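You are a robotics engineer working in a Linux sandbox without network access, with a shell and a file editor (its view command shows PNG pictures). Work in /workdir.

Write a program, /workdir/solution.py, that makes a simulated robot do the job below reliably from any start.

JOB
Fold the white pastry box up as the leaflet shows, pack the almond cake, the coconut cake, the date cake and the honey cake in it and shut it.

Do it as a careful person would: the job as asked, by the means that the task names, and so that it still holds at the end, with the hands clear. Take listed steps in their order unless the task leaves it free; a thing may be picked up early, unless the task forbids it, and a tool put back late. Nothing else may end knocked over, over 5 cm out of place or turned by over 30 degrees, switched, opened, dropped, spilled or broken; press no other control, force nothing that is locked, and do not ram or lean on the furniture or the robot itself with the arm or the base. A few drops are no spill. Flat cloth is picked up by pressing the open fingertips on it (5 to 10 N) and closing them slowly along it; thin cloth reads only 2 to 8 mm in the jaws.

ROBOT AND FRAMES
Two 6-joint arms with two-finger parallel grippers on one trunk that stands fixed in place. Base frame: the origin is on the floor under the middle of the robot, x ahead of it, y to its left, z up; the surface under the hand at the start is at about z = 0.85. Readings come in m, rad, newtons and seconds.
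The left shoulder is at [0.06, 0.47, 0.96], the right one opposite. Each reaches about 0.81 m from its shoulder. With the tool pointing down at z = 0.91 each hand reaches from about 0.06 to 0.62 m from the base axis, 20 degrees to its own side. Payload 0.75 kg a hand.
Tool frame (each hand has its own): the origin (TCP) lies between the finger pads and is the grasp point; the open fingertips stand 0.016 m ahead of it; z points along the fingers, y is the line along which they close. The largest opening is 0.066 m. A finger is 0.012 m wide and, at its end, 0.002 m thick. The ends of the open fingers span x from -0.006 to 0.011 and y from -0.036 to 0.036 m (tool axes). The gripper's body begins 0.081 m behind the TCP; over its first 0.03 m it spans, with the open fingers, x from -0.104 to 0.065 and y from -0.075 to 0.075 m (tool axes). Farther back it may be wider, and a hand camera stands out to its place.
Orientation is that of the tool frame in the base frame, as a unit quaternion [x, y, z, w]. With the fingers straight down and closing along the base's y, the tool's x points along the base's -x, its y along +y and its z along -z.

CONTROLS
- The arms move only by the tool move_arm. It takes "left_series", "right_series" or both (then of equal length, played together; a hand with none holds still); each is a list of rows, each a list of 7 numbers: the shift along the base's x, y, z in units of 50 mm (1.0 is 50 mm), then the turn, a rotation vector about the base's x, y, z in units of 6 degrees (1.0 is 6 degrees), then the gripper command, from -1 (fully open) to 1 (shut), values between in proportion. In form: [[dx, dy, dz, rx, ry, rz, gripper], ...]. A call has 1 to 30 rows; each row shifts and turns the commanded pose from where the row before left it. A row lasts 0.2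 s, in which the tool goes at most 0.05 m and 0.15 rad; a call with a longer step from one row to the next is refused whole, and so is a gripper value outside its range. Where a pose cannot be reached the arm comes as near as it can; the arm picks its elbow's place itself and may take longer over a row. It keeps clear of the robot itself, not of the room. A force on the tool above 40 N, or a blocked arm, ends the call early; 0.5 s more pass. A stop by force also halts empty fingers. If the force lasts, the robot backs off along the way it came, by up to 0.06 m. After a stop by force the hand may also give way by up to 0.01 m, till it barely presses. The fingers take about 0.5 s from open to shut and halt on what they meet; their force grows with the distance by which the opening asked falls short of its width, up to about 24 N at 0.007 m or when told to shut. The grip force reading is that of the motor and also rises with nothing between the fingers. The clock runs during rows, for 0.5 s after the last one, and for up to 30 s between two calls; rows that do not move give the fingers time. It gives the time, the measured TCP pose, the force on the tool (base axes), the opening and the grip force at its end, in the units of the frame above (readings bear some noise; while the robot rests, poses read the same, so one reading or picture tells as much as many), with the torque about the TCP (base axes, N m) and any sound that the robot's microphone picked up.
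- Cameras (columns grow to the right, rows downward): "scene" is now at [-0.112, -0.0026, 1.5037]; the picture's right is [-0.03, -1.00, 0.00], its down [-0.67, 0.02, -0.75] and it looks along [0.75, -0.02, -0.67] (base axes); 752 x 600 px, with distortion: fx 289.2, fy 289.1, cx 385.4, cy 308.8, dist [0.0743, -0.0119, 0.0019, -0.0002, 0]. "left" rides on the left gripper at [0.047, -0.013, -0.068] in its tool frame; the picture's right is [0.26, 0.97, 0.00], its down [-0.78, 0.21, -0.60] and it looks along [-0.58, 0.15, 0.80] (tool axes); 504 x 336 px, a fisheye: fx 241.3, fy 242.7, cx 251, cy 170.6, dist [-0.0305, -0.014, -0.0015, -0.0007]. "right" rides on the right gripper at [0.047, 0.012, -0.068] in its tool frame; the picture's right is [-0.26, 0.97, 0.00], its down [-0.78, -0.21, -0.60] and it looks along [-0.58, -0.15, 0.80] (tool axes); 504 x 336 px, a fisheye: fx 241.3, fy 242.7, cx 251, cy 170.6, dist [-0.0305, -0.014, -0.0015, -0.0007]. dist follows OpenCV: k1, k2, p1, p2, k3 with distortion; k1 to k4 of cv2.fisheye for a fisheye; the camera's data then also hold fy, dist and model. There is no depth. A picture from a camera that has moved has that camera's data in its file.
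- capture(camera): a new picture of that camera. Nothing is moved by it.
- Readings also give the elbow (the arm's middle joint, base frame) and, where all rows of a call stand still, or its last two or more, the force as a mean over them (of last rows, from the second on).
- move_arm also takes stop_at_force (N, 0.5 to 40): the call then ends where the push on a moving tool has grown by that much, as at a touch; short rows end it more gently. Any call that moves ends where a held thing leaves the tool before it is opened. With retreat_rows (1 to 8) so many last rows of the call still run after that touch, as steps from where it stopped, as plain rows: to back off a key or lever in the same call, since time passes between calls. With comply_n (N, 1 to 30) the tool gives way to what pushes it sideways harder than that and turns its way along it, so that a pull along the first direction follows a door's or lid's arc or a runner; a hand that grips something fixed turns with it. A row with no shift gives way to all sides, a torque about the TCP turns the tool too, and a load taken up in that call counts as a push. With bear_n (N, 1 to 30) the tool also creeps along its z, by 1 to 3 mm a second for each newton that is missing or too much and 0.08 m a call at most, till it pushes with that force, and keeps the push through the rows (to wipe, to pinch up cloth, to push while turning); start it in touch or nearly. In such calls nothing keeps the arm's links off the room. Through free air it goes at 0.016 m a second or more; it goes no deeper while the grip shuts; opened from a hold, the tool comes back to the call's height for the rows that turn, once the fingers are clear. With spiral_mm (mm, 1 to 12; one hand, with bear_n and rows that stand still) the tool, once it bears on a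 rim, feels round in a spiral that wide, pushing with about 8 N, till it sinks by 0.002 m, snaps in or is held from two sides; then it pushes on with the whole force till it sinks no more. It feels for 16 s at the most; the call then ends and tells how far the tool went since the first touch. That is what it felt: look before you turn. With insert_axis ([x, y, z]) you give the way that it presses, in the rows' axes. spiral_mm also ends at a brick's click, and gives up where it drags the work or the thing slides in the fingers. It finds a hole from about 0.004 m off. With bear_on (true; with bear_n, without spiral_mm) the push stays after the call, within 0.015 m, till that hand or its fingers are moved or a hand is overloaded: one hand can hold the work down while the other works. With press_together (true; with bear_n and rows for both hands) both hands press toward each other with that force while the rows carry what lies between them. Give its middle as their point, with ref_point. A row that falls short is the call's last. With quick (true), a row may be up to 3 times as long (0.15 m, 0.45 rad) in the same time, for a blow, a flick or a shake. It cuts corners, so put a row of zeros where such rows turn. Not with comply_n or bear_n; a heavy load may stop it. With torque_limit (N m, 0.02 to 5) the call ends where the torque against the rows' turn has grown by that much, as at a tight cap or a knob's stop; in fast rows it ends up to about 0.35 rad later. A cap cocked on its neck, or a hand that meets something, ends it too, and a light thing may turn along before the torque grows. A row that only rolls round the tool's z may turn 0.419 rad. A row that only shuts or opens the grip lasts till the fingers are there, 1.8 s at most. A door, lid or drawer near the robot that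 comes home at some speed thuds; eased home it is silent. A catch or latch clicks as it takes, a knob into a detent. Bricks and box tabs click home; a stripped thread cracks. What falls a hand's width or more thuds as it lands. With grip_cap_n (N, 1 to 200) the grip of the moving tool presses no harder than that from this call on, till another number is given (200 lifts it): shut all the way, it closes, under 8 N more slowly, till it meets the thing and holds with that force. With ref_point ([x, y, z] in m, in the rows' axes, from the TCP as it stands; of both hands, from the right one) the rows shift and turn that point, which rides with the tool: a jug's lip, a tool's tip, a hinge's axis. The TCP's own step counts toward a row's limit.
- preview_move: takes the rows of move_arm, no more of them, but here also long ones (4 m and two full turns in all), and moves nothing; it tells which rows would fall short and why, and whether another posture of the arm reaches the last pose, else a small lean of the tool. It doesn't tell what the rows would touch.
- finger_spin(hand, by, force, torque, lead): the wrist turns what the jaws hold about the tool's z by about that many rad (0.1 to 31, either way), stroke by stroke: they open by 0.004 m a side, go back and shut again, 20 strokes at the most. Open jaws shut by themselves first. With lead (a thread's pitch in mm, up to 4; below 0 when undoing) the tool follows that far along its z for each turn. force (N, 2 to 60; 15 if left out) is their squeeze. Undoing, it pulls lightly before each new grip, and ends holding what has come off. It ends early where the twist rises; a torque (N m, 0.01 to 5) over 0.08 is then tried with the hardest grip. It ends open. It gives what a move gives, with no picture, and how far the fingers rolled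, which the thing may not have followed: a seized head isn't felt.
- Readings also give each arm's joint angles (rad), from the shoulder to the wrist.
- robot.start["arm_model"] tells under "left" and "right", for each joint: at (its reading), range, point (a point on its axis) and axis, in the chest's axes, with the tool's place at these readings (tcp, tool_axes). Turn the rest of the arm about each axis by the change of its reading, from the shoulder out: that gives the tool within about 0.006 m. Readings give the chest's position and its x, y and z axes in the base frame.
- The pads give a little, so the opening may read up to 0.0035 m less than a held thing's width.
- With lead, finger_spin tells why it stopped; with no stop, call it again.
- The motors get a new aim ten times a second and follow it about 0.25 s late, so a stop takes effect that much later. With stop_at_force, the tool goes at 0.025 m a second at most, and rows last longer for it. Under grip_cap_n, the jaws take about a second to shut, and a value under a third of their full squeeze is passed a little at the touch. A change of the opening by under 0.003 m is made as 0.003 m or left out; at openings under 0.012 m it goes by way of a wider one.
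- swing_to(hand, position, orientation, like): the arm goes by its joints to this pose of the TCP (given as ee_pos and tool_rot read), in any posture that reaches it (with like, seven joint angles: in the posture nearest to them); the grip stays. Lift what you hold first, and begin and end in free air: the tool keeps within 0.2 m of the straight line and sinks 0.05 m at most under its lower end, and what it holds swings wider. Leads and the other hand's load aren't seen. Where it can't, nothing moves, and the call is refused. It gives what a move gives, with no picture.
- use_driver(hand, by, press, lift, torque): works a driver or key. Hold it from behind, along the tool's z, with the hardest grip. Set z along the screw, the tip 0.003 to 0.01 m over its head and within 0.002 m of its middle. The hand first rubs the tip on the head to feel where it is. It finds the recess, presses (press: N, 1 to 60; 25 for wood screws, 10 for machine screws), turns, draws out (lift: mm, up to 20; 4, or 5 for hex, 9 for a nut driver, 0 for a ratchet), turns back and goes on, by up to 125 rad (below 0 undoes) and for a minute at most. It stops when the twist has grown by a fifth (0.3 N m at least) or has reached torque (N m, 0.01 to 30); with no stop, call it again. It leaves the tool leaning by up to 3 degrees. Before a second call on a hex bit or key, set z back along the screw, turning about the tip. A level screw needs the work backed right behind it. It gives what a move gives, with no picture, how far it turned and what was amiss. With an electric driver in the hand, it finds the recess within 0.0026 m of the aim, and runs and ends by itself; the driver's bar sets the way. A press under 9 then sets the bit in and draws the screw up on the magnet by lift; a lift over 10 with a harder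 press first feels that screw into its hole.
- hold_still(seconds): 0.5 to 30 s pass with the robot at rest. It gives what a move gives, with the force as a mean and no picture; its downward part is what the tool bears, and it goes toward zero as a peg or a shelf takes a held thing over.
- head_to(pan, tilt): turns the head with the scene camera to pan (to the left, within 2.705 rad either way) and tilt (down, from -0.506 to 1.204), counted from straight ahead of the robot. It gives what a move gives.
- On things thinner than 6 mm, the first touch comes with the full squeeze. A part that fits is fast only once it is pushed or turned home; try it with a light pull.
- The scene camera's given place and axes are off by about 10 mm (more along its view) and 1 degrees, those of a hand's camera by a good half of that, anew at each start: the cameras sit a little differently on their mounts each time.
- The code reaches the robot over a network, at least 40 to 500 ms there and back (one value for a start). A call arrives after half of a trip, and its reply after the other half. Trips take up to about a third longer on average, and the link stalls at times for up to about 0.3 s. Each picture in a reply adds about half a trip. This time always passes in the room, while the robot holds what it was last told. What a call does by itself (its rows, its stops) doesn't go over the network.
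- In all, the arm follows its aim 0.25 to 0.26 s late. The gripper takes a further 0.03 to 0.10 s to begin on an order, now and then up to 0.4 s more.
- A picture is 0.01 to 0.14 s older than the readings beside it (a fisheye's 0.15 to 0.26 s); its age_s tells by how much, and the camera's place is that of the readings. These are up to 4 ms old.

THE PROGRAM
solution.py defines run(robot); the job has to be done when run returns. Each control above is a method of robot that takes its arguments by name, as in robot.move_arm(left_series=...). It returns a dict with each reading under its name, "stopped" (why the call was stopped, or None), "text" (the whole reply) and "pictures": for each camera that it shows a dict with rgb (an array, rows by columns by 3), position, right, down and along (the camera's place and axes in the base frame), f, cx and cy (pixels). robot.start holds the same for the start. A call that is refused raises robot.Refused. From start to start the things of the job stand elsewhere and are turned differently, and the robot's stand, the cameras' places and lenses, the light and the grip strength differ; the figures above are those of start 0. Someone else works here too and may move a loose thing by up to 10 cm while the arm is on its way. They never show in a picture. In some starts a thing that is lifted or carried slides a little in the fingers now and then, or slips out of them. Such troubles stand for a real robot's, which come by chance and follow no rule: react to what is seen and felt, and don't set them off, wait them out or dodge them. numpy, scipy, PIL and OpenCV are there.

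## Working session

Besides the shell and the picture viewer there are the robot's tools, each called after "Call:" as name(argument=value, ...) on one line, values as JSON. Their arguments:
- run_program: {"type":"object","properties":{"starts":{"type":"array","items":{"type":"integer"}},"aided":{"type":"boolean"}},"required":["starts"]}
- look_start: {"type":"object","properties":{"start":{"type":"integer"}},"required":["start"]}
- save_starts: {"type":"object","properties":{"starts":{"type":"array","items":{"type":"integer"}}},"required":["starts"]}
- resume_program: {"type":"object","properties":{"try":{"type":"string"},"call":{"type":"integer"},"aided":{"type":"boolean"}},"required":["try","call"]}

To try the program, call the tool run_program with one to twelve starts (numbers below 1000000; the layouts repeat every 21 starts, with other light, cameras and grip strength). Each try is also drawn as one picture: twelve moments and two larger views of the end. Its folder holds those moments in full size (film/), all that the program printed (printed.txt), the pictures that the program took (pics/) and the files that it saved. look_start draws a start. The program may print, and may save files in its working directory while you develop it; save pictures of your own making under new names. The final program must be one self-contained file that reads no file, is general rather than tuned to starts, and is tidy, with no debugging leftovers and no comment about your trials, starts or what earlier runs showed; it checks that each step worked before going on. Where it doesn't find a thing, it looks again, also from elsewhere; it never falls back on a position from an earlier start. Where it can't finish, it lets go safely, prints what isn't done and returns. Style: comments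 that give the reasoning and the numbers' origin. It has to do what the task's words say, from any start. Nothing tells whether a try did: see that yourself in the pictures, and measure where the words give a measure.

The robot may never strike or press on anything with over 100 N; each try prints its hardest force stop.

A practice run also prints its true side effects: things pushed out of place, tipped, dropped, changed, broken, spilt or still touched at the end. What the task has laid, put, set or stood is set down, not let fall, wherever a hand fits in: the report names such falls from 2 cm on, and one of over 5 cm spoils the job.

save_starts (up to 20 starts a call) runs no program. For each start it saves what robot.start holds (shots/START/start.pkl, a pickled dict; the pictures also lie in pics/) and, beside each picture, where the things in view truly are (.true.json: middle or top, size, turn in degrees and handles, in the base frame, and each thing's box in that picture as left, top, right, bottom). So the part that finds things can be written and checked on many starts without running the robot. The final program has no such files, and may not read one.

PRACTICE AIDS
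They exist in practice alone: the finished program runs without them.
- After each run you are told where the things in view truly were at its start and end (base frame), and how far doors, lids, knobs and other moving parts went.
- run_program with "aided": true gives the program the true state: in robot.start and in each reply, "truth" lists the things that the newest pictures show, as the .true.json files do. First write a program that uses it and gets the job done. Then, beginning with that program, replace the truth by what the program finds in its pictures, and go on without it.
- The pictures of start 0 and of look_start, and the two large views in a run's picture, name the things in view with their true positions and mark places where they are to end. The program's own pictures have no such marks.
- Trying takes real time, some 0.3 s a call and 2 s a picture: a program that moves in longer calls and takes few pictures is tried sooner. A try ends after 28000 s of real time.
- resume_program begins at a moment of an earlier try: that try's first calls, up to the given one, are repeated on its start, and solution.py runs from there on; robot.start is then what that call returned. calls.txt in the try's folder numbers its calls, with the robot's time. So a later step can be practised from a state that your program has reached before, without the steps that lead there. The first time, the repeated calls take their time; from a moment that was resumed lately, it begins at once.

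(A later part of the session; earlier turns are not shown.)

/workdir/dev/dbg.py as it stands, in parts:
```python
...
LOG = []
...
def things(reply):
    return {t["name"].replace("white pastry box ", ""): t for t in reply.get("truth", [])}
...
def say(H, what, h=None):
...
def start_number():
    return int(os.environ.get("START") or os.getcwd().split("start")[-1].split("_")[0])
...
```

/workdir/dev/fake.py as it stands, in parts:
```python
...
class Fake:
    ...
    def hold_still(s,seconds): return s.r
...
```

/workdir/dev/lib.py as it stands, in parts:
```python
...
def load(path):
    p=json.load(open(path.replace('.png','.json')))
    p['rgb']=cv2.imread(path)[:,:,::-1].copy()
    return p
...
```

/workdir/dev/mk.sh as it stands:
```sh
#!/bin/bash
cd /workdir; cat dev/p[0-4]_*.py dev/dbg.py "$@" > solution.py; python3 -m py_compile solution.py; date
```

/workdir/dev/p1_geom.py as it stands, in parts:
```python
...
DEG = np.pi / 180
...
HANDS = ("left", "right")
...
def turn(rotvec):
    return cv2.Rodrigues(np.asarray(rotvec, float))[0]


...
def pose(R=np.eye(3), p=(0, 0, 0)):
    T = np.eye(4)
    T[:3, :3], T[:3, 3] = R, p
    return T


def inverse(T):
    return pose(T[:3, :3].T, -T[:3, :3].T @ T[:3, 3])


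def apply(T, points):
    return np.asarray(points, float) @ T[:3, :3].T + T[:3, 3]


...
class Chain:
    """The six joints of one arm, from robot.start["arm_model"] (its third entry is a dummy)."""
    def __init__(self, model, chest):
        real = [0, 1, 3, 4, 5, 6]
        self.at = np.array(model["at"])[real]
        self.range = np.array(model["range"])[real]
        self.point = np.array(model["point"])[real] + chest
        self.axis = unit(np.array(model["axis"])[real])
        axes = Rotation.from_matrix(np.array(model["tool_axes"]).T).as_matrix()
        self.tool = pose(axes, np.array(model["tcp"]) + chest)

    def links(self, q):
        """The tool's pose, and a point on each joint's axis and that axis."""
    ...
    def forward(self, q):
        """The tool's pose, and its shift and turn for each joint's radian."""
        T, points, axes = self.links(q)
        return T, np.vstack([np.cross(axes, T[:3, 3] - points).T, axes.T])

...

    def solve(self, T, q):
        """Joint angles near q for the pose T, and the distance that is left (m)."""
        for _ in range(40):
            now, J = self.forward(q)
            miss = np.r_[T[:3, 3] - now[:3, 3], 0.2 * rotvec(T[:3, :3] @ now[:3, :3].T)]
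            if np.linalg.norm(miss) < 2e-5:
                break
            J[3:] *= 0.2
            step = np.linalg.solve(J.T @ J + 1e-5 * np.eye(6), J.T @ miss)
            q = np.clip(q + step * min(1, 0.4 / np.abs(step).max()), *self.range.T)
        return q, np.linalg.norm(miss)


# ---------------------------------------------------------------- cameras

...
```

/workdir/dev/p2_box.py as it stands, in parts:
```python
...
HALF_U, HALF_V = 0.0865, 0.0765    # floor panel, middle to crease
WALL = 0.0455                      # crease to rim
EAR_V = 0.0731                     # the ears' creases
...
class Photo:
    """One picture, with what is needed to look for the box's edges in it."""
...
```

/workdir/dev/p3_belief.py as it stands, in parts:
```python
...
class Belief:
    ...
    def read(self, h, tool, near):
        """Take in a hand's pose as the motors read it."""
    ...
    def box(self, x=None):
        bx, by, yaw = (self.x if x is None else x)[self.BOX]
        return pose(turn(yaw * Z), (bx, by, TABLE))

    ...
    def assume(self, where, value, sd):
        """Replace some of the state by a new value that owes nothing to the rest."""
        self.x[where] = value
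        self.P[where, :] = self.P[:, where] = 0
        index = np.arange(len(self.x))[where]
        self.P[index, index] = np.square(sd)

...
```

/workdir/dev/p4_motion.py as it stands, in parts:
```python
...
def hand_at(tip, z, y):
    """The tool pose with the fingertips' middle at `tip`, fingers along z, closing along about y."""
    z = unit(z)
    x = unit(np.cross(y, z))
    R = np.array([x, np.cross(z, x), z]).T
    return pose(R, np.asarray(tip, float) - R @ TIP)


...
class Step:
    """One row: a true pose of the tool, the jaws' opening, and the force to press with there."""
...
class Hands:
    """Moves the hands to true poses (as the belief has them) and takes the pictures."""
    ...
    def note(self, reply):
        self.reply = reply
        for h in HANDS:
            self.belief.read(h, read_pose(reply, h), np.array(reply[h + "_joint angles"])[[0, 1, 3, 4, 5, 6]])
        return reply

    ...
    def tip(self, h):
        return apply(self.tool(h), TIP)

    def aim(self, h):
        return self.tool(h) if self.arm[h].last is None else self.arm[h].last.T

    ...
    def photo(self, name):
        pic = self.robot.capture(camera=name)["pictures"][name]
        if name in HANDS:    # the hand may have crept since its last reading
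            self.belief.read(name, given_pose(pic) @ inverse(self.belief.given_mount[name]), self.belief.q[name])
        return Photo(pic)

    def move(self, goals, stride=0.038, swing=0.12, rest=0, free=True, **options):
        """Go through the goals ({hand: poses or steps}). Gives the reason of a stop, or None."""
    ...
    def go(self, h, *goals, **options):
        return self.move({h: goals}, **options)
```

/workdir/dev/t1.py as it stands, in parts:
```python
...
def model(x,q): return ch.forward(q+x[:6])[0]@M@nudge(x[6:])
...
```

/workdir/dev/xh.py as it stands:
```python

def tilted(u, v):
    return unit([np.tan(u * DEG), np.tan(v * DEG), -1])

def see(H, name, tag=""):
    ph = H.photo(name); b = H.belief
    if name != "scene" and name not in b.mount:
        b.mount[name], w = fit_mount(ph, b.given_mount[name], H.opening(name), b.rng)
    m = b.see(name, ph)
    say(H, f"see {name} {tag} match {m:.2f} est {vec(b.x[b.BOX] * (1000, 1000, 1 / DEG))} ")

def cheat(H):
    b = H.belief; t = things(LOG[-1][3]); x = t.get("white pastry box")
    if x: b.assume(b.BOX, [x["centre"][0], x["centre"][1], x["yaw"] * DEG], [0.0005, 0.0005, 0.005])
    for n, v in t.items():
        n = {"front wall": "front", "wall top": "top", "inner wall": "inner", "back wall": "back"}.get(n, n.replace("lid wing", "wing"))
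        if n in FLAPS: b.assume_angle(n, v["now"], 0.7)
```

```bash
cd /workdir; cat dev/fake.py dev/lib.py dev/pics.py; ls runs/010_start63 runs/010_start63/pics runs/010_start63/film; cat runs/010_start63/out.txt; cat shots/0/pics/000_scene.true.json | head -c 3500
```

```text
"""Dry run: an ideal robot without physics, to catch crashes and reach errors."""
import sys,runpy,pickle,json,copy,numpy as np
from scipy.spatial.transform import Rotation as Rot
class Fake:
    class Refused(Exception): pass
    def __init__(s,n):
        s.start=pickle.load(open(f'/workdir/shots/{n}/start.pkl','rb')); s.start['truth']=json.load(open(f'/workdir/shots/{n}/pics/000_scene.true.json'))['things']
        s.r=dict(s.start); s.g=runpy.run_path('/workdir/solution.py'); s.ch={h:s.g['Chain'](s.start['arm_model'][h],np.array(s.start['chest position'])) for h in('left','right')}
    def move_arm(s,**kw):
        s.r=dict(s.r)
        for h in('left','right'):
            rows=kw.get(h+'_series')
            if not rows: continue
            assert len(rows)<=30
            p=np.array(s.r[h+'_ee_pos']); R=Rot.from_quat(s.r[h+'_tool_rot']); q=np.array(s.r[h+'_joint angles'])[[0,1,3,4,5,6]]
            for r in rows:
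                assert np.linalg.norm(r[:3])<=1 and np.linalg.norm(r[3:6])*np.radians(6)<=.15 and -1<=r[6]<=1,r
                p=p+np.array(r[:3])*.05; R=Rot.from_rotvec(np.radians(6)*np.array(r[3:6]))*R; q,e=s.ch[h].solve(s.g['pose'](R.as_matrix(),p),q)
            s.r[h+'_ee_pos']=list(p); s.r[h+'_tool_rot']=list(R.as_quat()); s.r[h+'_joint angles']=list(np.insert(q,2,0)); s.r[h+'_opening']=(1-rows[-1][6])*.033; n=len(rows)
        s.r['time']+=n*.2+.8; s.r['text']=''
        return s.r
    def capture(s,camera):
        r=dict(s.r); p=dict(s.start['pictures'][camera]); 
        if camera!='scene':
            g=s.g; C=g['read_pose'](r,camera)@g['inverse'](g['read_pose'](s.start,camera))@g['given_pose'](p); p['position']=C[:3,3]; p['right'],p['down'],p['along']=C[:3,:3].T; p['rgb']=p['rgb']*0+128
        return {'pictures':{camera:p},'text':'','stopped':None,'truth':r['truth']}
    def hold_still(s,seconds): return s.r
    def preview_move(s,**k): return s.r
    def head_to(s,**k): return s.r
if __name__=='__main__':
    import os,importlib; os.chdir('/tmp'); sys.path.insert(0,'/workdir'); 
    f=Fake(int(sys.argv[1]) if len(sys.argv)>1 else 0); runpy.run_path('/workdir/solution.py')['run'](f)
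import glob,json,pickle
for f in sorted(glob.glob('/workdir/dev/p[0-9]*_*.py')):
    exec(compile(open(f).read(),f,'exec'))
np.set_printoptions(precision=2,suppress=True,linewidth=200)
def load(path):
    p=json.load(open(path.replace('.png','.json')))
    p['rgb']=cv2.imread(path)[:,:,::-1].copy()
    return p
def draw(pic,camera,angles,scale=2,match=None):
    ph=Photo(pic); idx,px,n,J=ph.marks(camera,angles)
    im=cv2.resize(pic['rgb'][:,:,::-1],None,fx=scale,fy=scale,interpolation=cv2.INTER_CUBIC)
    for i,p in zip(idx,px): cv2.circle(im,tuple(int(round(v)) for v in (p+0.5)*scale-0.5),1,(0,0,255) if MARK_KIND[i]==CUT else (255,0,0),-1)
    return im
def sheet(ims,cols,name='/workdir/v/a.png'):
    h=max(i.shape[0] for i in ims); w=max(i.shape[1] for i in ims)
    ims=[cv2.copyMakeBorder(i,0,h-i.shape[0],0,w-i.shape[1],0) for i in ims]
    while len(ims)%cols: ims.append(ims[0]*0)
    cv2.imwrite(name,np.vstack([np.hstack(ims[i:i+cols]) for i in range(0,len(ims),cols)]))
def true_box(things):
    t={th['name']:th for th in things}; b=t['white pastry box']
    return pose(turn(Z*b['yaw']*DEG),[b['centre'][0],b['centre'][1],TABLE])
import sys,glob,cv2,numpy as np
# usage: pics.py cols scale run:idx[,idx][:x0,y0,x1,y1] ...   (idx = k-th picture taken by the program, or a file stem)
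cols,scale=int(sys.argv[1]),float(sys.argv[2]); ims=[]
for a in sys.argv[3:]:
    p=a.split(':'); d=glob.glob(f'/workdir/runs/{p[0]}')[0]
    fs=[f for f in sorted(glob.glob(d+'/pics/*.png')) if '/000_' not in f]
    for i in p[1].split(','):
        if i[0]=='f': f=sorted(glob.glob(d+'/film/*.png'))[int(i[1:])]
        else: f=fs[int(i)] if i.lstrip('-').isdigit() else f'{d}/pics/{i}.png'
        im=cv2.imread(f)
        if len(p)>2: x0,y0,x1,y1=map(int,p[2].split(',')); im=im[y0:y1,x0:x1]
        im=cv2.resize(im,None,fx=scale,fy=scale,interpolation=cv2.INTER_CUBIC)
        cv2.putText(im,p[0][-7:]+' '+i+' '+f.split('/')[-1][:-4],(4,14),0,0.5,(0,255,0),1); ims.append(im)
h=max(i.shape[0] for i in ims); w=max(i.shape[1] for i in ims)
ims=[cv2.copyMakeBorder(i,0,h-i.shape[0],0,w-i.shape[1],0) for i in ims]
while len(ims)%cols: ims.append(ims[0]*0)
cv2.imwrite('/workdir/v/a.png',np.vstack([np.hstack(ims[i:i+cols]) for i in range(0,len(ims),cols)]))
runs/010_start63:
calls.txt
film
film.png
log.pkl
out.txt
pics
printed.txt
solution.py
start.pkl

runs/010_start63/film:
00_0s.png
01_6s.png
02_6s.png
03_13s.png
04_19s.png
05_19s.png
06_24s.png
07_24s.png
08_34s.png
09_37s.png
10_37s.png
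11_37s.png

runs/010_start63/pics:
000_left.json
000_left.png
000_right.json
000_right.png
000_scene.json
000_scene.png
002_left.json
002_left.png
003_right.json
003_right.png
006_left.json
006_left.png
007_right.json
007_right.png
014_left.json
014_left.png
020_left.json
020_left.png
026_left.json
026_left.png
028_scene.json
028_scene.png
[2 t=2] see left  match 0.82 est 410.1,189.1,-94.0  box 410,189,-94  
[3 t=2] see right  match 0.82 est 410.1,189.0,-94.0  box 410,189,-94  
[5 t=6] see left  match 0.81 est 410.1,189.0,-94.0  box 410,189,-94  
[6 t=6] see right  match 0.85 est 410.0,188.9,-94.1  box 410,189,-94  
[9 t=13] hold tip 21.4,2.8,2.7 off 1.4,2.8,-1.8 F 2,-1,9 op 0.0 gf 20.0 box 410,189,-94  
[10 t=14] down tip -117.8,-0.8,8.7 off 2.0,-0.8,-0.8 F -1,1,5 op 40.1 gf 0.0 box 410,189,-94  
[11 t=16] in tip -111.5,-1.9,9.1 off 2.4,-1.9,-0.3 F -4,-3,-1 op 41.1 gf 1.0 box 410,189,-94  
[13 t=19] arc 6 tip -111.0,-2.5,12.6 off 2.6,-2.5,-1.6 F -5,-1,-5 op 41.1 gf 2.2 box 410,189,-94 ls=2 
[14 t=20] arc 15 tip -110.3,-2.6,17.8 off 2.1,-2.6,-3.4 F -3,0,-6 op 41.1 gf 1.9 box 410,189,-94 ls=9 
[15 t=22] arc 27 tip -108.8,-2.3,24.3 off 0.2,-2.3,-5.8 F -4,1,-9 op 41.1 gf 2.0 box 410,189,-94 ls=17 
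[16 t=24] arc 40 tip -95.8,-3.8,37.5 off 7.4,-3.8,-1.2 F -0,-0,-3 op 40.5 gf 0.0 box 410,189,-94 ls=4 
[18 t=26] under tip -93.8,-0.1,36.9 off 0.4,-0.1,0.0 F 0,1,2 op 40.5 gf 0.1 box 410,189,-94 ls=4 
[19 t=28] arc 45 tip -91.9,-2.1,35.6 off 2.2,-2.1,-1.4 F -1,-1,-3 op 40.5 gf 0.0 box 410,189,-94 ls=4 
[20 t=34] later box 410,189,-94 ls=4 
[23 t=36] end box 408,186,-94 ls=4 
{"time_s": 0.0, "things": [{"name": "white pastry box", "centre": [0.41, 0.189, 0.851], "size": [0.173, 0.153, 0.003], "yaw": -94.0, "tilt": 0, "foot_top_z": [0.85, 0.853], "box": [266, 343, 343, 390]}, {"name": "almond cake", "centre": [0.371, -0.217, 0.864], "size": [0.046, 0.046, 0.02], "yaw": -14.0, "tilt": 0, "foot_top_z": [0.854, 0.873], "box": [448, 362, 466, 378]}, {"name": "white pastry box inside", "top": [0.412, 0.189, 0.853], "size": [0.146, 0.116], "yaw": -94.0}, {"name": "coconut cake", "centre": [0.443, -0.173, 0.864], "size": [0.046, 0.046, 0.02], "yaw": -104.0, "tilt": 0, "foot_top_z": [0.854, 0.873], "box": [428, 343, 444, 357]}, {"name": "date cake", "centre": [0.327, -0.145, 0.863], "size": [0.053, 0.036, 0.018], "yaw": -104.0, "tilt": 0, "foot_top_z": [0.854, 0.872], "box": [422, 376, 444, 391]}, {"name": "honey cake", "centre": [0.399, -0.101, 0.863], "size": [0.044, 0.044, 0.019], "yaw": -14.0, "tilt": 0, "foot_top_z": [0.854, 0.873], "box": [404, 354, 422, 369]}, {"name": "white pastry box right front ear", "centre": [0.301, 0.088, 0.851], "handles": [[0.279, 0.094, 0.851]], "moves": "turns", "axis": [0.07, 1.0, 0.0], "pivot": [0.329, 0.085, 0.851], "now": -0.0, "shut_open": [90.0, 0.0], "box": [332, 388, 351, 410]}, {"name": "cake salver", "centre": [0.385, -0.159, 0.853], "size": [0.186, 0.186, 0.007], "yaw": -59.0, "tilt": 0, "foot_top_z": [0.85, 0.857], "box": [400, 341, 469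, 398]}, {"name": "white pastry box wall top", "centre": [0.285, 0.198, 0.851], "moves": "turns", "axis": [0.07, 1.0, 0.0], "pivot": [0.289, 0.198, 0.851], "now": -0.0, "shut_open": [90.0, 0.0], "box": [260, 404, 330, 409]}, {"name": "white pastry box inner wall", "centre": [0.26, 0.2, 0.851], "handles": [[0.246, 0.201, 0.851]], "moves": "turns", "axis": [0.07, 1.0, 0.0], "pivot": [0.282, 0.198, 0.851], "now": -0.0, "shut_open": [90.0, 0.0], "box": [254, 406, 329, 429]}, {"name": "white pastry box front wall", "centre": [0.311, 0.196, 0.851], "moves": "turns", "axis": [0.07, 1.0, 0.0], "pivot": [0.334, 0.195, 0.851], "now": -0.0, "shut_open": [90.0, 0.0], "box": [259, 388, 334, 407]}, {"name": "white pastry box right side", "centre": [0.402, 0.08, 0.851], "moves": "turns", "axis": [-1.0, 0.07, 0.0], "pivot": [0.404, 0.103, 0.851], "now": 0.0, "shut_open": [90.0, 0.0], "box": [334, 346, 358, 389]}, {"name": "white pastry box left front ear", "centre": [0.316, 0.305, 0.851], "handles": [[0.294, 0.298, 0.851]], "moves": "turns", "axis": [0.07, 1.0, 0.0], "pivot": [0.345, 0.304, 0.851], "now": -0.0, "shut_open": [90.0, 0.0], "box": [243, 387, 265, 409]}, {"name": "white pastry box right back ear", "centre": [0.5, 0.073, 0.851], "handles": [[0.52, 0.076, 0.851]], "moves": "turns", "axis": [-0.07, -1.0, 0.0], "pivot": [0.475, 0.074, 0.851], "now": 0.0, "shut_open": [90.0, 0.0], "box": [353, 339, 358, 346]}, {"name": "white pastry box left side", "centre": [0.418, 0.298, 0.851], "moves": "turns", "axis": [1.0, -0.07, 0.0], "pivot": [0.416, 0.275, 0.851], "now": 0.0, "shut_open": [90.0, 0.0], "box": [249, 344, 284, 388]}, {"name": "white pastry box back wall", "centre": [0.509, 0.182, 0.851], "moves": "turns", "axis": [-0.07, -1.0, 0.0], "pivot": [0.486, 0.184, 0.851], "now": -0.0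, "shut_open": [90.0, 0.0], "box": [284, 335, 343, 344]}]}
```

View /workdir/start0/pics/000_scene.png

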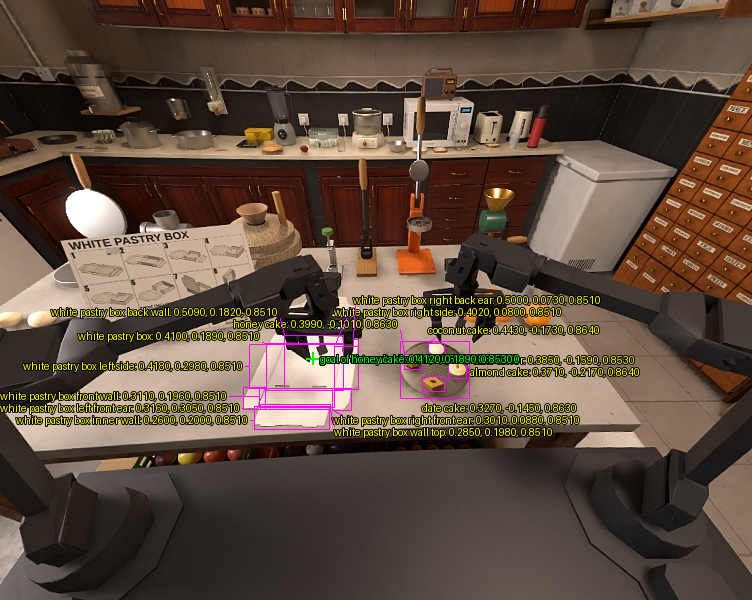

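```bash
cd /workdir; python3 dev/pics.py 2 1.5 010_start63:4,5,6 010_start21:-2; cat runs/010_start21/out.txt | tail -15; cat runs/010_start84/out.txt | tail -8
```

```text
[6 t=5] see right  match 0.82 est 409.8,189.1,-94.2  box 410,189,-94  
[8 t=7] over tip -105.2,-1.1,9.9 off -1.3,-1.1,-0.0 F -1,-5,-0 op 68.3 gf 0.1 box 410,189,-94  
[9 t=9] in tip -103.6,0.7,2.5 off -6.7,0.7,0.6 F -6,-6,4 op 68.3 gf 0.2 box 410,189,-94  
[10 t=10] pressed tip -103.5,0.9,2.1 off -5.2,0.9,0.6 F -2,1,15 op 67.9 gf 0.0 box 410,189,-94  
[11 t=11] pinch tip -100.6,0.9,2.5 off -1.8,0.9,1.0 F -0,2,13 op 61.9 gf 7.3 box 410,189,-94  
[12 t=12] lift 10 tip -100.5,1.0,6.1 off -0.6,1.0,0.7 F -3,-4,10 op 61.3 gf 4.8 box 410,189,-94 ls=9 
[13 t=14] lift 24 tip -94.2,0.2,9.9 off 5.5,0.2,-0.9 F -0,-3,7 op 42.5 gf 0.1 box 409,192,-94  
[14 t=15] lift 50 tip -90.4,-2.7,12.2 off 5.7,-2.7,-6.8 F -2,-5,3 op 20.4 gf 0.1 box 407,199,-95  
[16 t=16] opened tip -99.9,0.9,27.1 off -3.7,0.9,3.2 F -3,-2,1 op 67.9 gf 0.1 box 411,190,-94  
[17 t=18] free tip -95.3,-1.5,71.3 off 0.8,-1.5,-2.6 F -0,-0,-4 op 68.3 gf 0.0 box 411,189,-94  
[20 t=23] hold tip 19.2,0.2,4.1 off -0.8,0.2,-0.4 F 5,-3,10 op 0.0 gf 20.3 box 411,189,-94  
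[21 t=24] beside tip -134.1,1.2,13.6 off -1.4,1.2,-1.4 F -0,1,2 op 40.5 gf 0.1 box 411,189,-94  
[22 t=26] arc 45 tip -93.6,-1.8,34.8 off 0.6,-1.8,-2.1 F -1,-1,-3 op 40.5 gf 0.0 box 411,189,-94  
[23 t=31] later box 411,189,-94  
[26 t=33] end box 410,187,-94  
[2 t=2] see left  match 0.73 est 410.3,189.0,-93.9  box 410,189,-94  
[3 t=2] see right  match 0.78 est 410.2,188.9,-93.9  box 410,189,-94  
[5 t=5] see left  match 0.77 est 410.2,188.9,-94.0  box 410,189,-94  
[6 t=5] see right  match 0.83 est 410.1,189.0,-94.1  box 410,189,-94  
[9 t=9] down tip 0.4,-1.9,3.2 off 0.4,-1.9,0.4 F 1,2,14 op 68.2 gf 0.1 box 410,189,-94  
[10 t=12] dragged tip 47.1,-30.6,3.5 off -10.9,10.4,0.7 F -8,-1,10 op 67.3 gf 0.1 box 384,151,-92  
```

View /workdir/v/a.png

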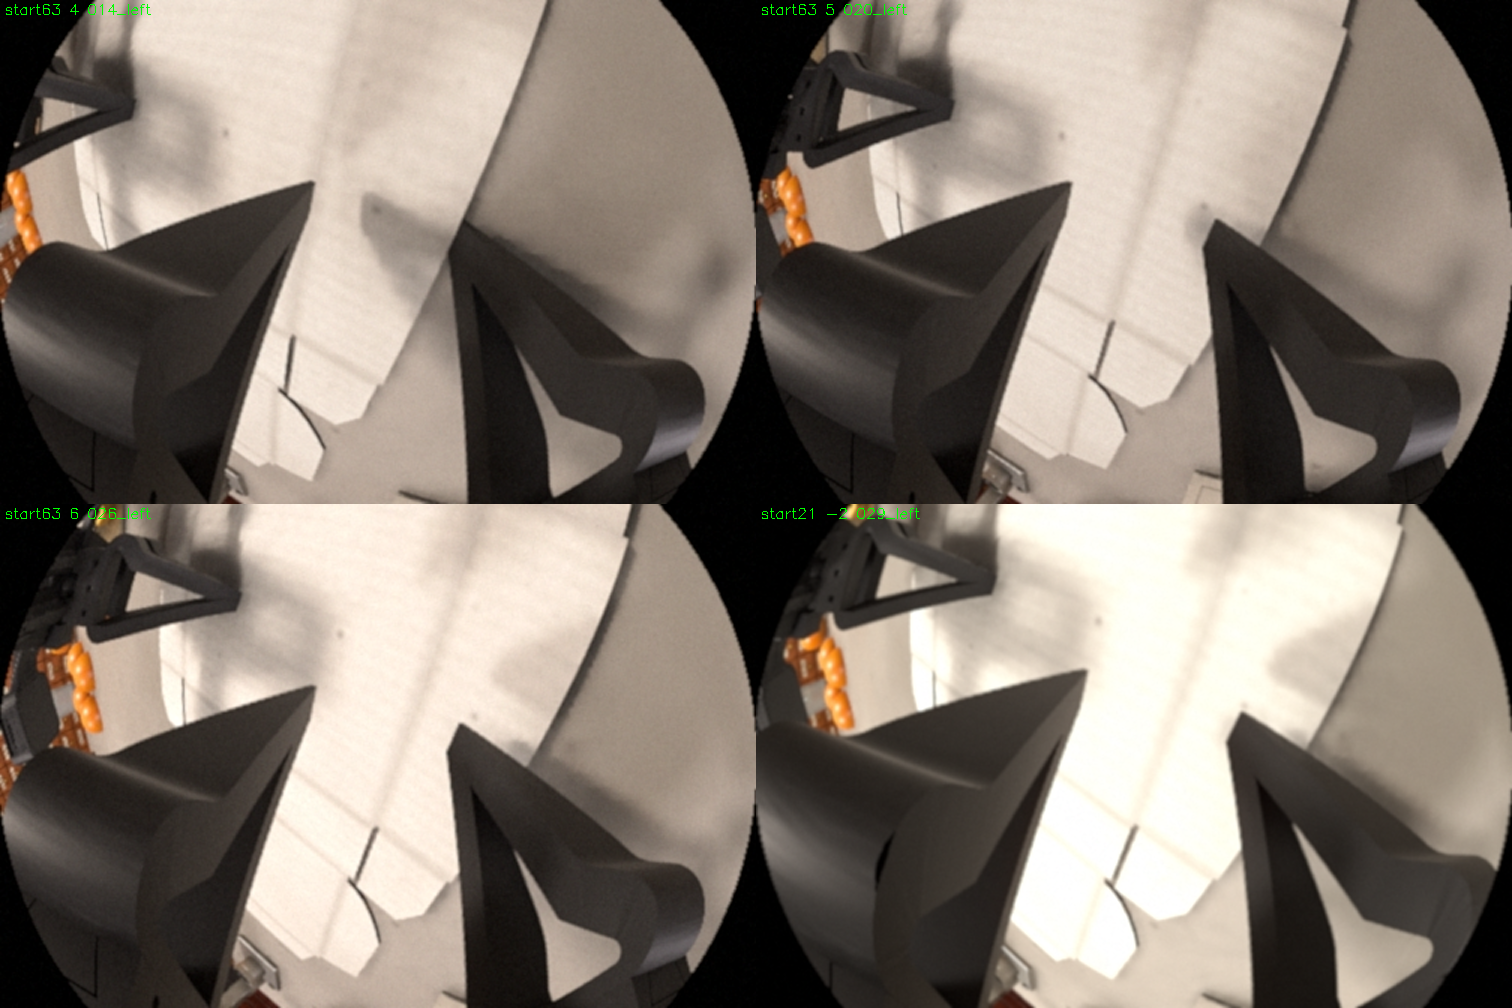

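```bash
cd /workdir; python3 - <<'E'
import pickle,json,numpy as np
s=pickle.load(open('shots/0/start.pkl','rb'))
print(np.round(np.degrees(s['arm_model']['left']['range'])).tolist(), np.round(np.degrees(s['arm_model']['left']['at'])))
print(np.round(s['arm_model']['left']['axis'],2).tolist())
print(np.round(s['arm_model']['right']['axis'],2).tolist())
for n in range(21):
    t={}
    import glob
    for f in glob.glob(f'shots/{n}/pics/*.true.json'):
        for x in json.load(open(f))['things']: t[x['name']]=x
    b=t['white pastry box']; v=t['cake salver']
    oth=[(k,x['centre'][:2]) for k,x in t.items() if 'pastry' not in k and 'cake' not in k]
    print(n,b['centre'][:2],b['yaw'],'salver',v['centre'][:2],oth)
E
```

```text
[[-175.0, 175.0], [-104.0, 70.0], [0.0, 0.0], [2.0, 178.0], [-175.0, 175.0], [-105.0, 126.0], [-175.0, 175.0]] [60. 14.  0. 73.  0. 95. 60.]
[[0.0, 0.0, -1.0], [0.87, 0.5, 0.0], [0.0, 0.0, 0.0], [0.87, 0.5, 0.0], [-0.5, 0.87, -0.06], [0.87, 0.5, -0.0], [0.01, -0.02, 1.0]]
[[0.0, 0.0, 1.0], [-0.77, 0.64, 0.0], [0.0, 0.0, 0.0], [-0.77, 0.64, 0.0], [0.64, 0.77, 0.02], [-0.77, 0.64, 0.0], [-0.01, -0.02, -1.0]]
0 [0.41, 0.189] -94.0 salver [0.385, -0.159] []
1 [0.398, 0.069] -99.0 salver [0.367, -0.307] []Traceback (most recent call last):
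  File "<stdin>", line 11, in <module>
KeyError: 'cake salver'
```

```bash
cd /workdir; python3 - <<'E'
import pickle,json,numpy as np,glob
for n in range(21):
    t={}
    for f in glob.glob(f'shots/{n}/pics/*.true.json'):
        for x in json.load(open(f))['things']: t[x['name']]=x
    b=t['white pastry box']; v=t.get('cake salver')
    cakes=[x['centre'][:2] for k,x in t.items() if k.endswith(' cake')]
    oth=[(k,x['centre'][:2]) for k,x in t.items() if 'pastry' not in k and 'cake' not in k]
    print(n,b['centre'][:2],b['yaw'],'salver',v['centre'][:2] if v else cakes,oth)
E
ls dev/*.py >/dev/null; cat dev/rect.py
```

```text
0 [0.41, 0.189] -94.0 salver [0.385, -0.159] []
1 [0.398, 0.069] -99.0 salver [0.367, -0.307] []
2 [0.351, 0.103] -96.0 salver [[0.447, -0.295], [0.467, -0.214], [0.365, -0.275], [0.386, -0.193]] []
3 [0.436, 0.238] -91.0 salver [[0.415, -0.066], [0.453, -0.141], [0.491, -0.028], [0.528, -0.104]] [('orange', [0.601, -0.451])]
4 [0.396, 0.298] -87.0 salver [[0.548, 0.016], [0.464, 0.008], [0.555, -0.068], [0.472, -0.075]] [('orange', [0.551, -0.401])]
5 [0.388, 0.184] -86.0 salver [0.377, -0.22] []
6 [0.364, 0.218] -98.0 salver [0.368, -0.091] []
7 [0.426, 0.175] -82.0 salver [0.511, -0.171] []
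8 [0.395, 0.179] -104.0 salver [0.377, -0.178] []
9 [0.368, 0.147] 35.0 salver [0.374, -0.163] []
10 [0.361, 0.221] -79.0 salver [0.378, -0.1] []
11 [0.357, 0.258] -94.0 salver [0.381, -0.058] []
12 [0.387, 0.11] -121.0 salver [0.373, -0.219] []
13 [0.351, 0.066] -109.0 salver [[0.397, -0.317], [0.438, -0.244], [0.324, -0.276], [0.364, -0.203]] []
14 [0.435, 0.169] -82.0 salver [0.371, -0.121] []
15 [0.403, 0.186] -96.0 salver [0.371, -0.128] []
16 [0.442, 0.144] -61.0 salver [[0.453, -0.058], [0.423, -0.137], [0.532, -0.088], [0.502, -0.166]] [('orange', [0.551, -0.501])]
17 [0.431, 0.286] -103.0 salver [[0.483, -0.041], [0.399, -0.033], [0.475, -0.124], [0.391, -0.117]] []
18 [0.369, 0.182] -122.0 salver [0.376, -0.13] []
19 [0.474, 0.286] -83.0 salver [0.448, -0.088] []
20 [0.36, 0.277] -88.0 salver [[0.458, 0.008], [0.458, -0.076], [0.542, 0.008], [0.542, -0.076]] []
import sys; sys.path.insert(0,'/workdir/dev')
from cam import *
a=np.radians(-94.0+0.08); U=np.array([np.cos(a),np.sin(a),0]); V=np.array([-np.sin(a),np.cos(a),0]); C=np.array([0.41,0.189,0.853])
out=[]
for f in ['003','010','020','027']:
    p=load(f'runs/004_start0/pics/{f}_left.png')
    im=plane_view(p,C-0.16*U+0.33*V,U,-V,0.32,0.53,0.0007)[:,:,::-1].astype(np.float32)
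    im=np.clip((im-150)*2.4,0,255).astype(np.uint8)
    def px(u,v): return (int((u+0.16)/0.0007),int((0.33-v)/0.0007))
    for u in (-0.0865,0.0865):
        for v in (-0.0765,0.0765): cv2.circle(im,px(u,v),2,(0,0,255),-1)
    out.append(im)
cv2.imwrite('v/a.png',np.hstack(out))
```

```bash
cd /workdir; python3 - <<'E'
import re
s=open('dev/p1_geom.py').read()
old=s[s.index("    def solve(self, T, q):"):s.index("# ---------------------------------------------------------------- cameras")]
new=old.rstrip('\n')+'''

    def postures(self, T):
        """The joint angles for a pose with the wrist bent down and up; none beyond the arm's reach."""
        rest, points, axes = self.zero
        side, shoulder = axes[0, 2], points[1]
        R = T[:3, :3] @ rest[:3, :3].T
        x, y, z = T[:3, 3] - R @ (rest[:3, 3] - points[4]) - shoulder
        upper, fore = points[2] - shoulder, points[4] - points[2]
        a, b, c = np.linalg.norm(upper), np.linalg.norm(fore), np.linalg.norm([x, y, z])
        if not 0.1 < c < a + b:
            return []
        rise = np.arctan2(np.hypot(x, y), z)
        lean = rise - np.arccos((a * a + c * c - b * b) / (2 * a * c)) - np.arctan2(upper[0], upper[2])
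        pitch = rise + np.arccos((b * b + c * c - a * a) / (2 * b * c)) - np.arctan2(fore[0], fore[2])
        heading = np.arctan2(y, x)
        W = turn(-pitch * Y) @ turn(-heading * Z) @ R
        return [np.array([side * heading, lean, pitch - lean, side * np.arctan2(s * W[1, 2], s * W[0, 2]),
                          s * np.arccos(np.clip(W[2, 2], -1, 1)), side * np.arctan2(s * W[2, 1], -s * W[2, 0])])
                for s in (1, -1)]


'''
s=s.replace(old,new).replace('''        self.tool = pose(axes, np.array(model["tcp"]) + chest)
''','''        self.tool = pose(axes, np.array(model["tcp"]) + chest)
        self.zero = self.links(np.zeros(6))
''')
open('dev/p1_geom.py','w').write(s)
E
cat > dev/t6.py <<'E'
exec(open('/workdir/dev/lib.py').read())
s=pickle.load(open('/workdir/shots/0/start.pkl','rb'))
for h in HANDS:
    c=Chain(s['arm_model'][h],np.array(s['chest position']))
    print(c.zero[0],c.zero[1]*1000,c.zero[2])
    rng=np.random.default_rng(0)
    for k in range(4):
        q=rng.uniform([0,-.3,.5,-2,-1,-2],[1.5,1,2,2,2,2]); T=c.forward(q)[0]
        print(q/DEG,[np.round((p-q)/DEG,2) for p in c.postures(T)])
E
python3 dev/t6.py
```

```text
[[ 1.    0.   -0.    0.12]
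 [-0.    1.   -0.    0.47]
 [ 0.    0.    1.    1.76]
 [ 0.    0.    0.    1.  ]] [[  60.    470.    911.9 ]
 [  60.    470.    959.9 ]
 [ 119.54  469.99 1259.89]
 [ 119.54  470.03 1459.95]
 [ 119.54  469.96 1559.93]
 [ 119.53  470.02 1664.66]] [[ 0.  0. -1.]
 [-0.  1.  0.]
 [-0.  1. -0.]
 [ 0. -0. -1.]
 [-0.  1. -0.]
 [ 0.  0. -1.]]
[  54.74    2.91   32.17 -110.8    82.5    94.6 ] [array([-0.01,  0.04, -0.07,  0.01, -0.02, -0.03]), array([  -0.01,    0.04,   -0.07,  180.01, -164.97, -180.03])]
[  52.14   37.15   75.37   99.71   82.94 -113.96] [array([-0.  , -0.01,  0.02, -0.  , -0.  , -0.01]), array([  -0.  ,   -0.01,    0.02, -180.  , -165.87,  179.99])]
[ 73.69 -14.69  91.36 -74.33  91.07   9.5 ] [array([-0.  ,  0.  ,  0.01,  0.  , -0.  ,  0.02]), array([  -0.  ,    0.  ,    0.01,  180.  , -182.14, -179.98])]
[ 25.76  14.29  31.08 -86.11  57.98  33.73] [array([-0.  ,  0.02, -0.02,  0.01,  0.  , -0.  ]), array([  -0.  ,    0.02,   -0.02,  180.01, -115.95, -180.  ])]
[[ 1.   -0.   -0.    0.12]
 [ 0.    1.   -0.   -0.47]
 [ 0.    0.    1.    1.76]
 [ 0.    0.    0.    1.  ]] [[  60.   -470.    911.8 ]
 [  60.   -470.    959.9 ]
 [ 119.55 -469.97 1259.91]
 [ 119.6  -469.97 1459.91]
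 [ 119.62 -470.01 1559.95]
 [ 119.59 -470.   1664.67]] [[ 0.  0.  1.]
 [-0.  1.  0.]
 [-0.  1.  0.]
 [ 0.  0.  1.]
 [-0.  1.  0.]
 [ 0. -0.  1.]]
[  54.74    2.91   32.17 -110.8    82.5    94.6 ] [array([ 0.  ,  0.01, -0.03, -0.  , -0.01, -0.02]), array([   0.  ,    0.01,   -0.03,  180.  , -164.98, -180.02])]
[  52.14   37.15   75.37   99.71   82.94 -113.96] [array([ 0.01,  0.01, -0.01,  0.  , -0.  , -0.  ]), array([   0.01,    0.01,   -0.01, -180.  , -165.88,  180.  ])]
[ 73.69 -14.69  91.36 -74.33  91.07   9.5 ] [array([ 0.  , -0.  , -0.01,  0.  ,  0.  , -0.01]), array([   0.  ,   -0.  ,   -0.01,  180.  , -182.15, -180.01])]
[ 25.76  14.29  31.08 -86.11  57.98  33.73] [array([ 0.  , -0.  , -0.01,  0.  , -0.  , -0.01]), array([   0.  ,   -0.  ,   -0.01,  180.  , -115.95, -180.01])]
```

```bash
cd /workdir; cat > dev/x5.py <<'E'


def work(robot):
    H = Hands(robot); b = H.belief; variant = start_number() // 21
    t = things(robot.start)["white pastry box"]
    b.assume(b.BOX, [t["centre"][0], t["centre"][1], t["yaw"] * DEG], [0.001, 0.001, 0.005])
    def at(p, z, y): return b.box() @ hand_at(p, z, y)
    def F(f): return b.box()[:3, :3] @ np.array(f, float)
    b.see("scene", Photo(robot.start["pictures"]["scene"]))
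    L, R = HANDS
    H.move({L: [at((-0.05, -0.04, 0.14), tilted(0, 0), -X)], R: [at((0.2, -0.05, 0.12), tilted(-20, 0), -X)]}); see(H, L); see(H, R)
    H.move({L: [at((-0.11, -0.03, 0.04), tilted(0, 0), -X)], R: [at((0.08, -0.02, 0.05), tilted(-40, 15), -X)]}); see(H, L); see(H, R)
    angle = lambda n: things(LOG[-1][3]).get(n, {"now": -1})["now"]
    def hold(h, p, z, N=15):
        T = at(p, z, -X)
        H.go(h, Step(pose(p=0.015 * Z) @ T, 0.0), T, Step(T, push=(0, 0, -N)), stride=0.015); say(H, "hold", h)
    def lift(h, name, c, o, r, tilt, force, sign, gap=0.04):
        c = np.array(c, float); z = -o * np.sin(tilt * DEG) - Z * np.cos(tilt * DEG); low = o * np.cos(tilt * DEG) - Z * np.sin(tilt * DEG)
        dw = 0.0024 * np.sin(tilt * DEG)
        def pad(rad, a, w=dw): return at(c + rad * (o * np.cos(a * DEG) + Z * np.sin(a * DEG)) + w * Z - low * gap / 2, z, sign * low)
        H.go(h, Step(pad(r + 0.008, 0, 0.03), gap), pad(r + 0.008, 0, 0.012)); say(H, "over", h)
        for attempt in range(3):
            H.go(h, pad(r + 0.007, 0), Step(pad(r + 0.007, 0), push=(0, 0, -5)), Step(pad(r, 0), push=F(-force * o - 5 * Z)), stride=0.004, rest=2); say(H, "in", h)
            if attempt and (apply(inverse(b.box()), H.tip(h)) + low * gap / 2 - c) @ o < r - 0.0015 + 0 and angle(name) > 2.4: break
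            top = np.arcsin(0.017 / r) / DEG
            H.go(h, *[Step(pad(r, a), push=F(-force * (o * np.cos(a * DEG)) + 2 * Z)) for a in np.linspace(0, top, 5)], rest=2); say(H, "flick", h)
            H.go(h, pad(r + 0.008, top), pad(r + 0.008, 0, 0.006), stride=0.01, free=False); say(H, "back", h)
        H.go(h, Step(pad(r - 0.012, 0), push=F(-3 * o - 2 * Z)), stride=0.004, rest=2); say(H, "under", h); H.photo(h)
        return pad
    def series(h, name, pad, tops, r0):
        now = 0
        for top in tops:
            rad = lambda a: max(0.034, r0 - 0.002 * max(a - 10, 0))
            H.go(h, *[pad(rad(a), a, 0.001) for a in list(range(now + 10, top, 10)) + [top]], stride=0.015, free=False, rest=2); say(H, f"arc {top}", h)
            if angle(name) < 10: return
            now = max(10, top - 50)
            H.go(h, *[pad(rad(a), a, 0.001) for a in range(top - 10, now - 1, -10)], stride=0.015, free=False); say(H, "released")
        H.note(robot.hold_still(seconds=5)); say(H, "later"); H.photo(h)
        H.go(h, pad(0.034, 10), free=False)
        for lo, top in ((10, 45), (45, 70)):
            H.go(h, *[pad(0.034, a, 0.001) for a in list(range(lo + 10, top, 10)) + [top]], stride=0.015, free=False, rest=2); say(H, f"empty arc {top}", h)
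    def ear(h, name, s, tops):
        c = np.array([-HALF_U, s * EAR_V, 0.02]); z = tilted(0, 0)
        def P(a, r=0.04, w=0): return at(c + r * np.array([np.sin(a * DEG), s * np.cos(a * DEG), 0]) + w * Z - 0.008 * np.array([np.cos(a * DEG), -s * np.sin(a * DEG), 0]), z, -X)
        H.go(h, Step(P(-30, w=0.05), 0.0)); H.go(h, P(-30, w=0.012)); say(H, "by ear", h); now = -30
        for top in tops:
            H.go(h, *[P(a, w=0.012) for a in list(range(now + 15, top, 15)) + [top]], stride=0.015, free=False, rest=2); say(H, f"ear {top}", h)
            now = top - 60
            H.go(h, *[P(a, w=0.012) for a in range(top - 15, now - 1, -15)], stride=0.015, free=False); say(H, "released")
        H.photo(h); H.go(h, P(now, w=0.07))
    if variant in (0, 1):
        hold(R, (0.03, 0.03, 0.0045), tilted(-41, 15))
        pad = lift(L, "left side", (-HALF_U, -0.01, 0), -X, WALL, (30, 40)[variant], (7, 5)[variant], 1)
        series(L, "left side", pad, ((45, 70, 90, 105, 120), (45, 70, 100, 112))[variant], 0.034)
        H.go(L, pad(0.034, 30), pad(0.034, 30, 0.06))
        if angle("left side") > 60: ear(L, "left front ear", -1, (60, 90, 115))
    if variant == 2:
        hold(R, (0.05, 0.05, 0.0045), tilted(-43, 17))
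        H.go(L, at((-0.06, -0.1, 0.06), tilted(0, 0), Y - X), at((-0.02, -0.15, 0.06), tilted(0, 20), Y))
        pad = lift(L, "front wall", (-0.018, -HALF_V, 0), -Y, 0.0955, 30, 5, -1)
        series(L, "front wall", pad, (45, 70, 90, 110), 0.083)
        H.go(L, pad(0.06, 20), pad(0.08, 20, 0.1))
    if variant == 3:
        H.go(R, Step(at((0.16, -0.02, 0.05), tilted(-35, 0), -X), 0.04))
        hold(L, (-0.03, 0, 0.0035), tilted(20, 0))
        pad = lift(R, "right side", (HALF_U, -0.02, 0), X, WALL, 38, 6, -1)
        series(R, "right side", pad, (45, 70, 100, 130), 0.034)
    if variant == 4:
        H.go(R, at((0.25, -0.05, 0.12), tilted(-20, 15), -X))
        for k in range(2):
            T = at((0, 0.0, 0.0028), tilted(0, 0), -X)
            H.go(L, pose(p=0.01 * Z) @ T); H.go(L, T, Step(T, push=(0, 0, -6 - 12 * k)), stride=0.004, rest=2); say(H, "down", L)
            H.go(L, Step(pose(p=(-0.055, -0.04, 0)) @ T, push=(0, 0, -6 - 12 * k)), stride=0.02, rest=2); say(H, "dragged", L)
            H.go(L, pose(p=0.05 * Z) @ H.aim(L)); cheat(H)
        T = at((-0.13, 0.2, 0.0), tilted(0, 0), -X)
        H.go(L, Step(pose(p=0.03 * Z) @ T, 0.0)); H.go(L, Step(T, push=(0, 0, -3)), stride=0.01)
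        H.go(L, Step(at((0.0, 0.2, 0), tilted(0, 0), -X), push=(0, 0, -3)), stride=0.02); say(H, "pushed", L)
        H.go(L, pose(p=0.08 * Z) @ H.aim(L)); H.photo("scene"); say(H, "end")
        return
    H.move({h: [pose(p=0.08 * Z) @ H.aim(h)] for h in HANDS}); H.photo("scene"); say(H, "end")
E
sed -i 's/def see(H, name, tag=""):/def see(H, name, tag=""):/' dev/xh.py
dev/mk.sh dev/xh.py dev/x5.py; for k in 0 21 42 63 84; do START=$k python3 dev/fake.py 0 2>&1 | tail -2; tail -1 /tmp/out.txt; done
```

```text
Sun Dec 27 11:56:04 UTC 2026
[23 t=33] end box 410,189,-94  ['']
[23 t=33] end box 410,189,-94  ['']
[24 t=37] end box 410,189,-94  ['']
[23 t=32] end box 410,189,-94  ['']
    raise Trouble(f"the {self.h} hand does not reach {np.round(T[:3, 3], 3)}")
<run_path>.Trouble: the left hand does not reach [0.619 0.249 0.866]
[14 t=17] dragged tip 40.4,-60.7,-7.9 off -3.4,-8.6,-10.7 F 1,0,0 op 68.3 gf 0.0 box 410,189,-94  ['']
```

```bash
cd /workdir; sed -i 's/T = at((-0.13, 0.2, 0.0), tilted(0, 0), -X)/T = at((-0.13, 0.2, 0.001), tilted(10, 25), -X)/; s/Step(at((0.0, 0.2, 0), tilted(0, 0), -X)/Step(at((0.0, 0.18, 0.001), tilted(10, 25), -X)/' dev/x5.py; dev/mk.sh dev/xh.py dev/x5.py; for k in 84; do START=$k python3 dev/fake.py 0 2>&1 | tail -2; tail -1 /tmp/out.txt; done
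```

```text
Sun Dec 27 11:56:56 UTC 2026
[20 t=26] end box 410,189,-94  ['']
```

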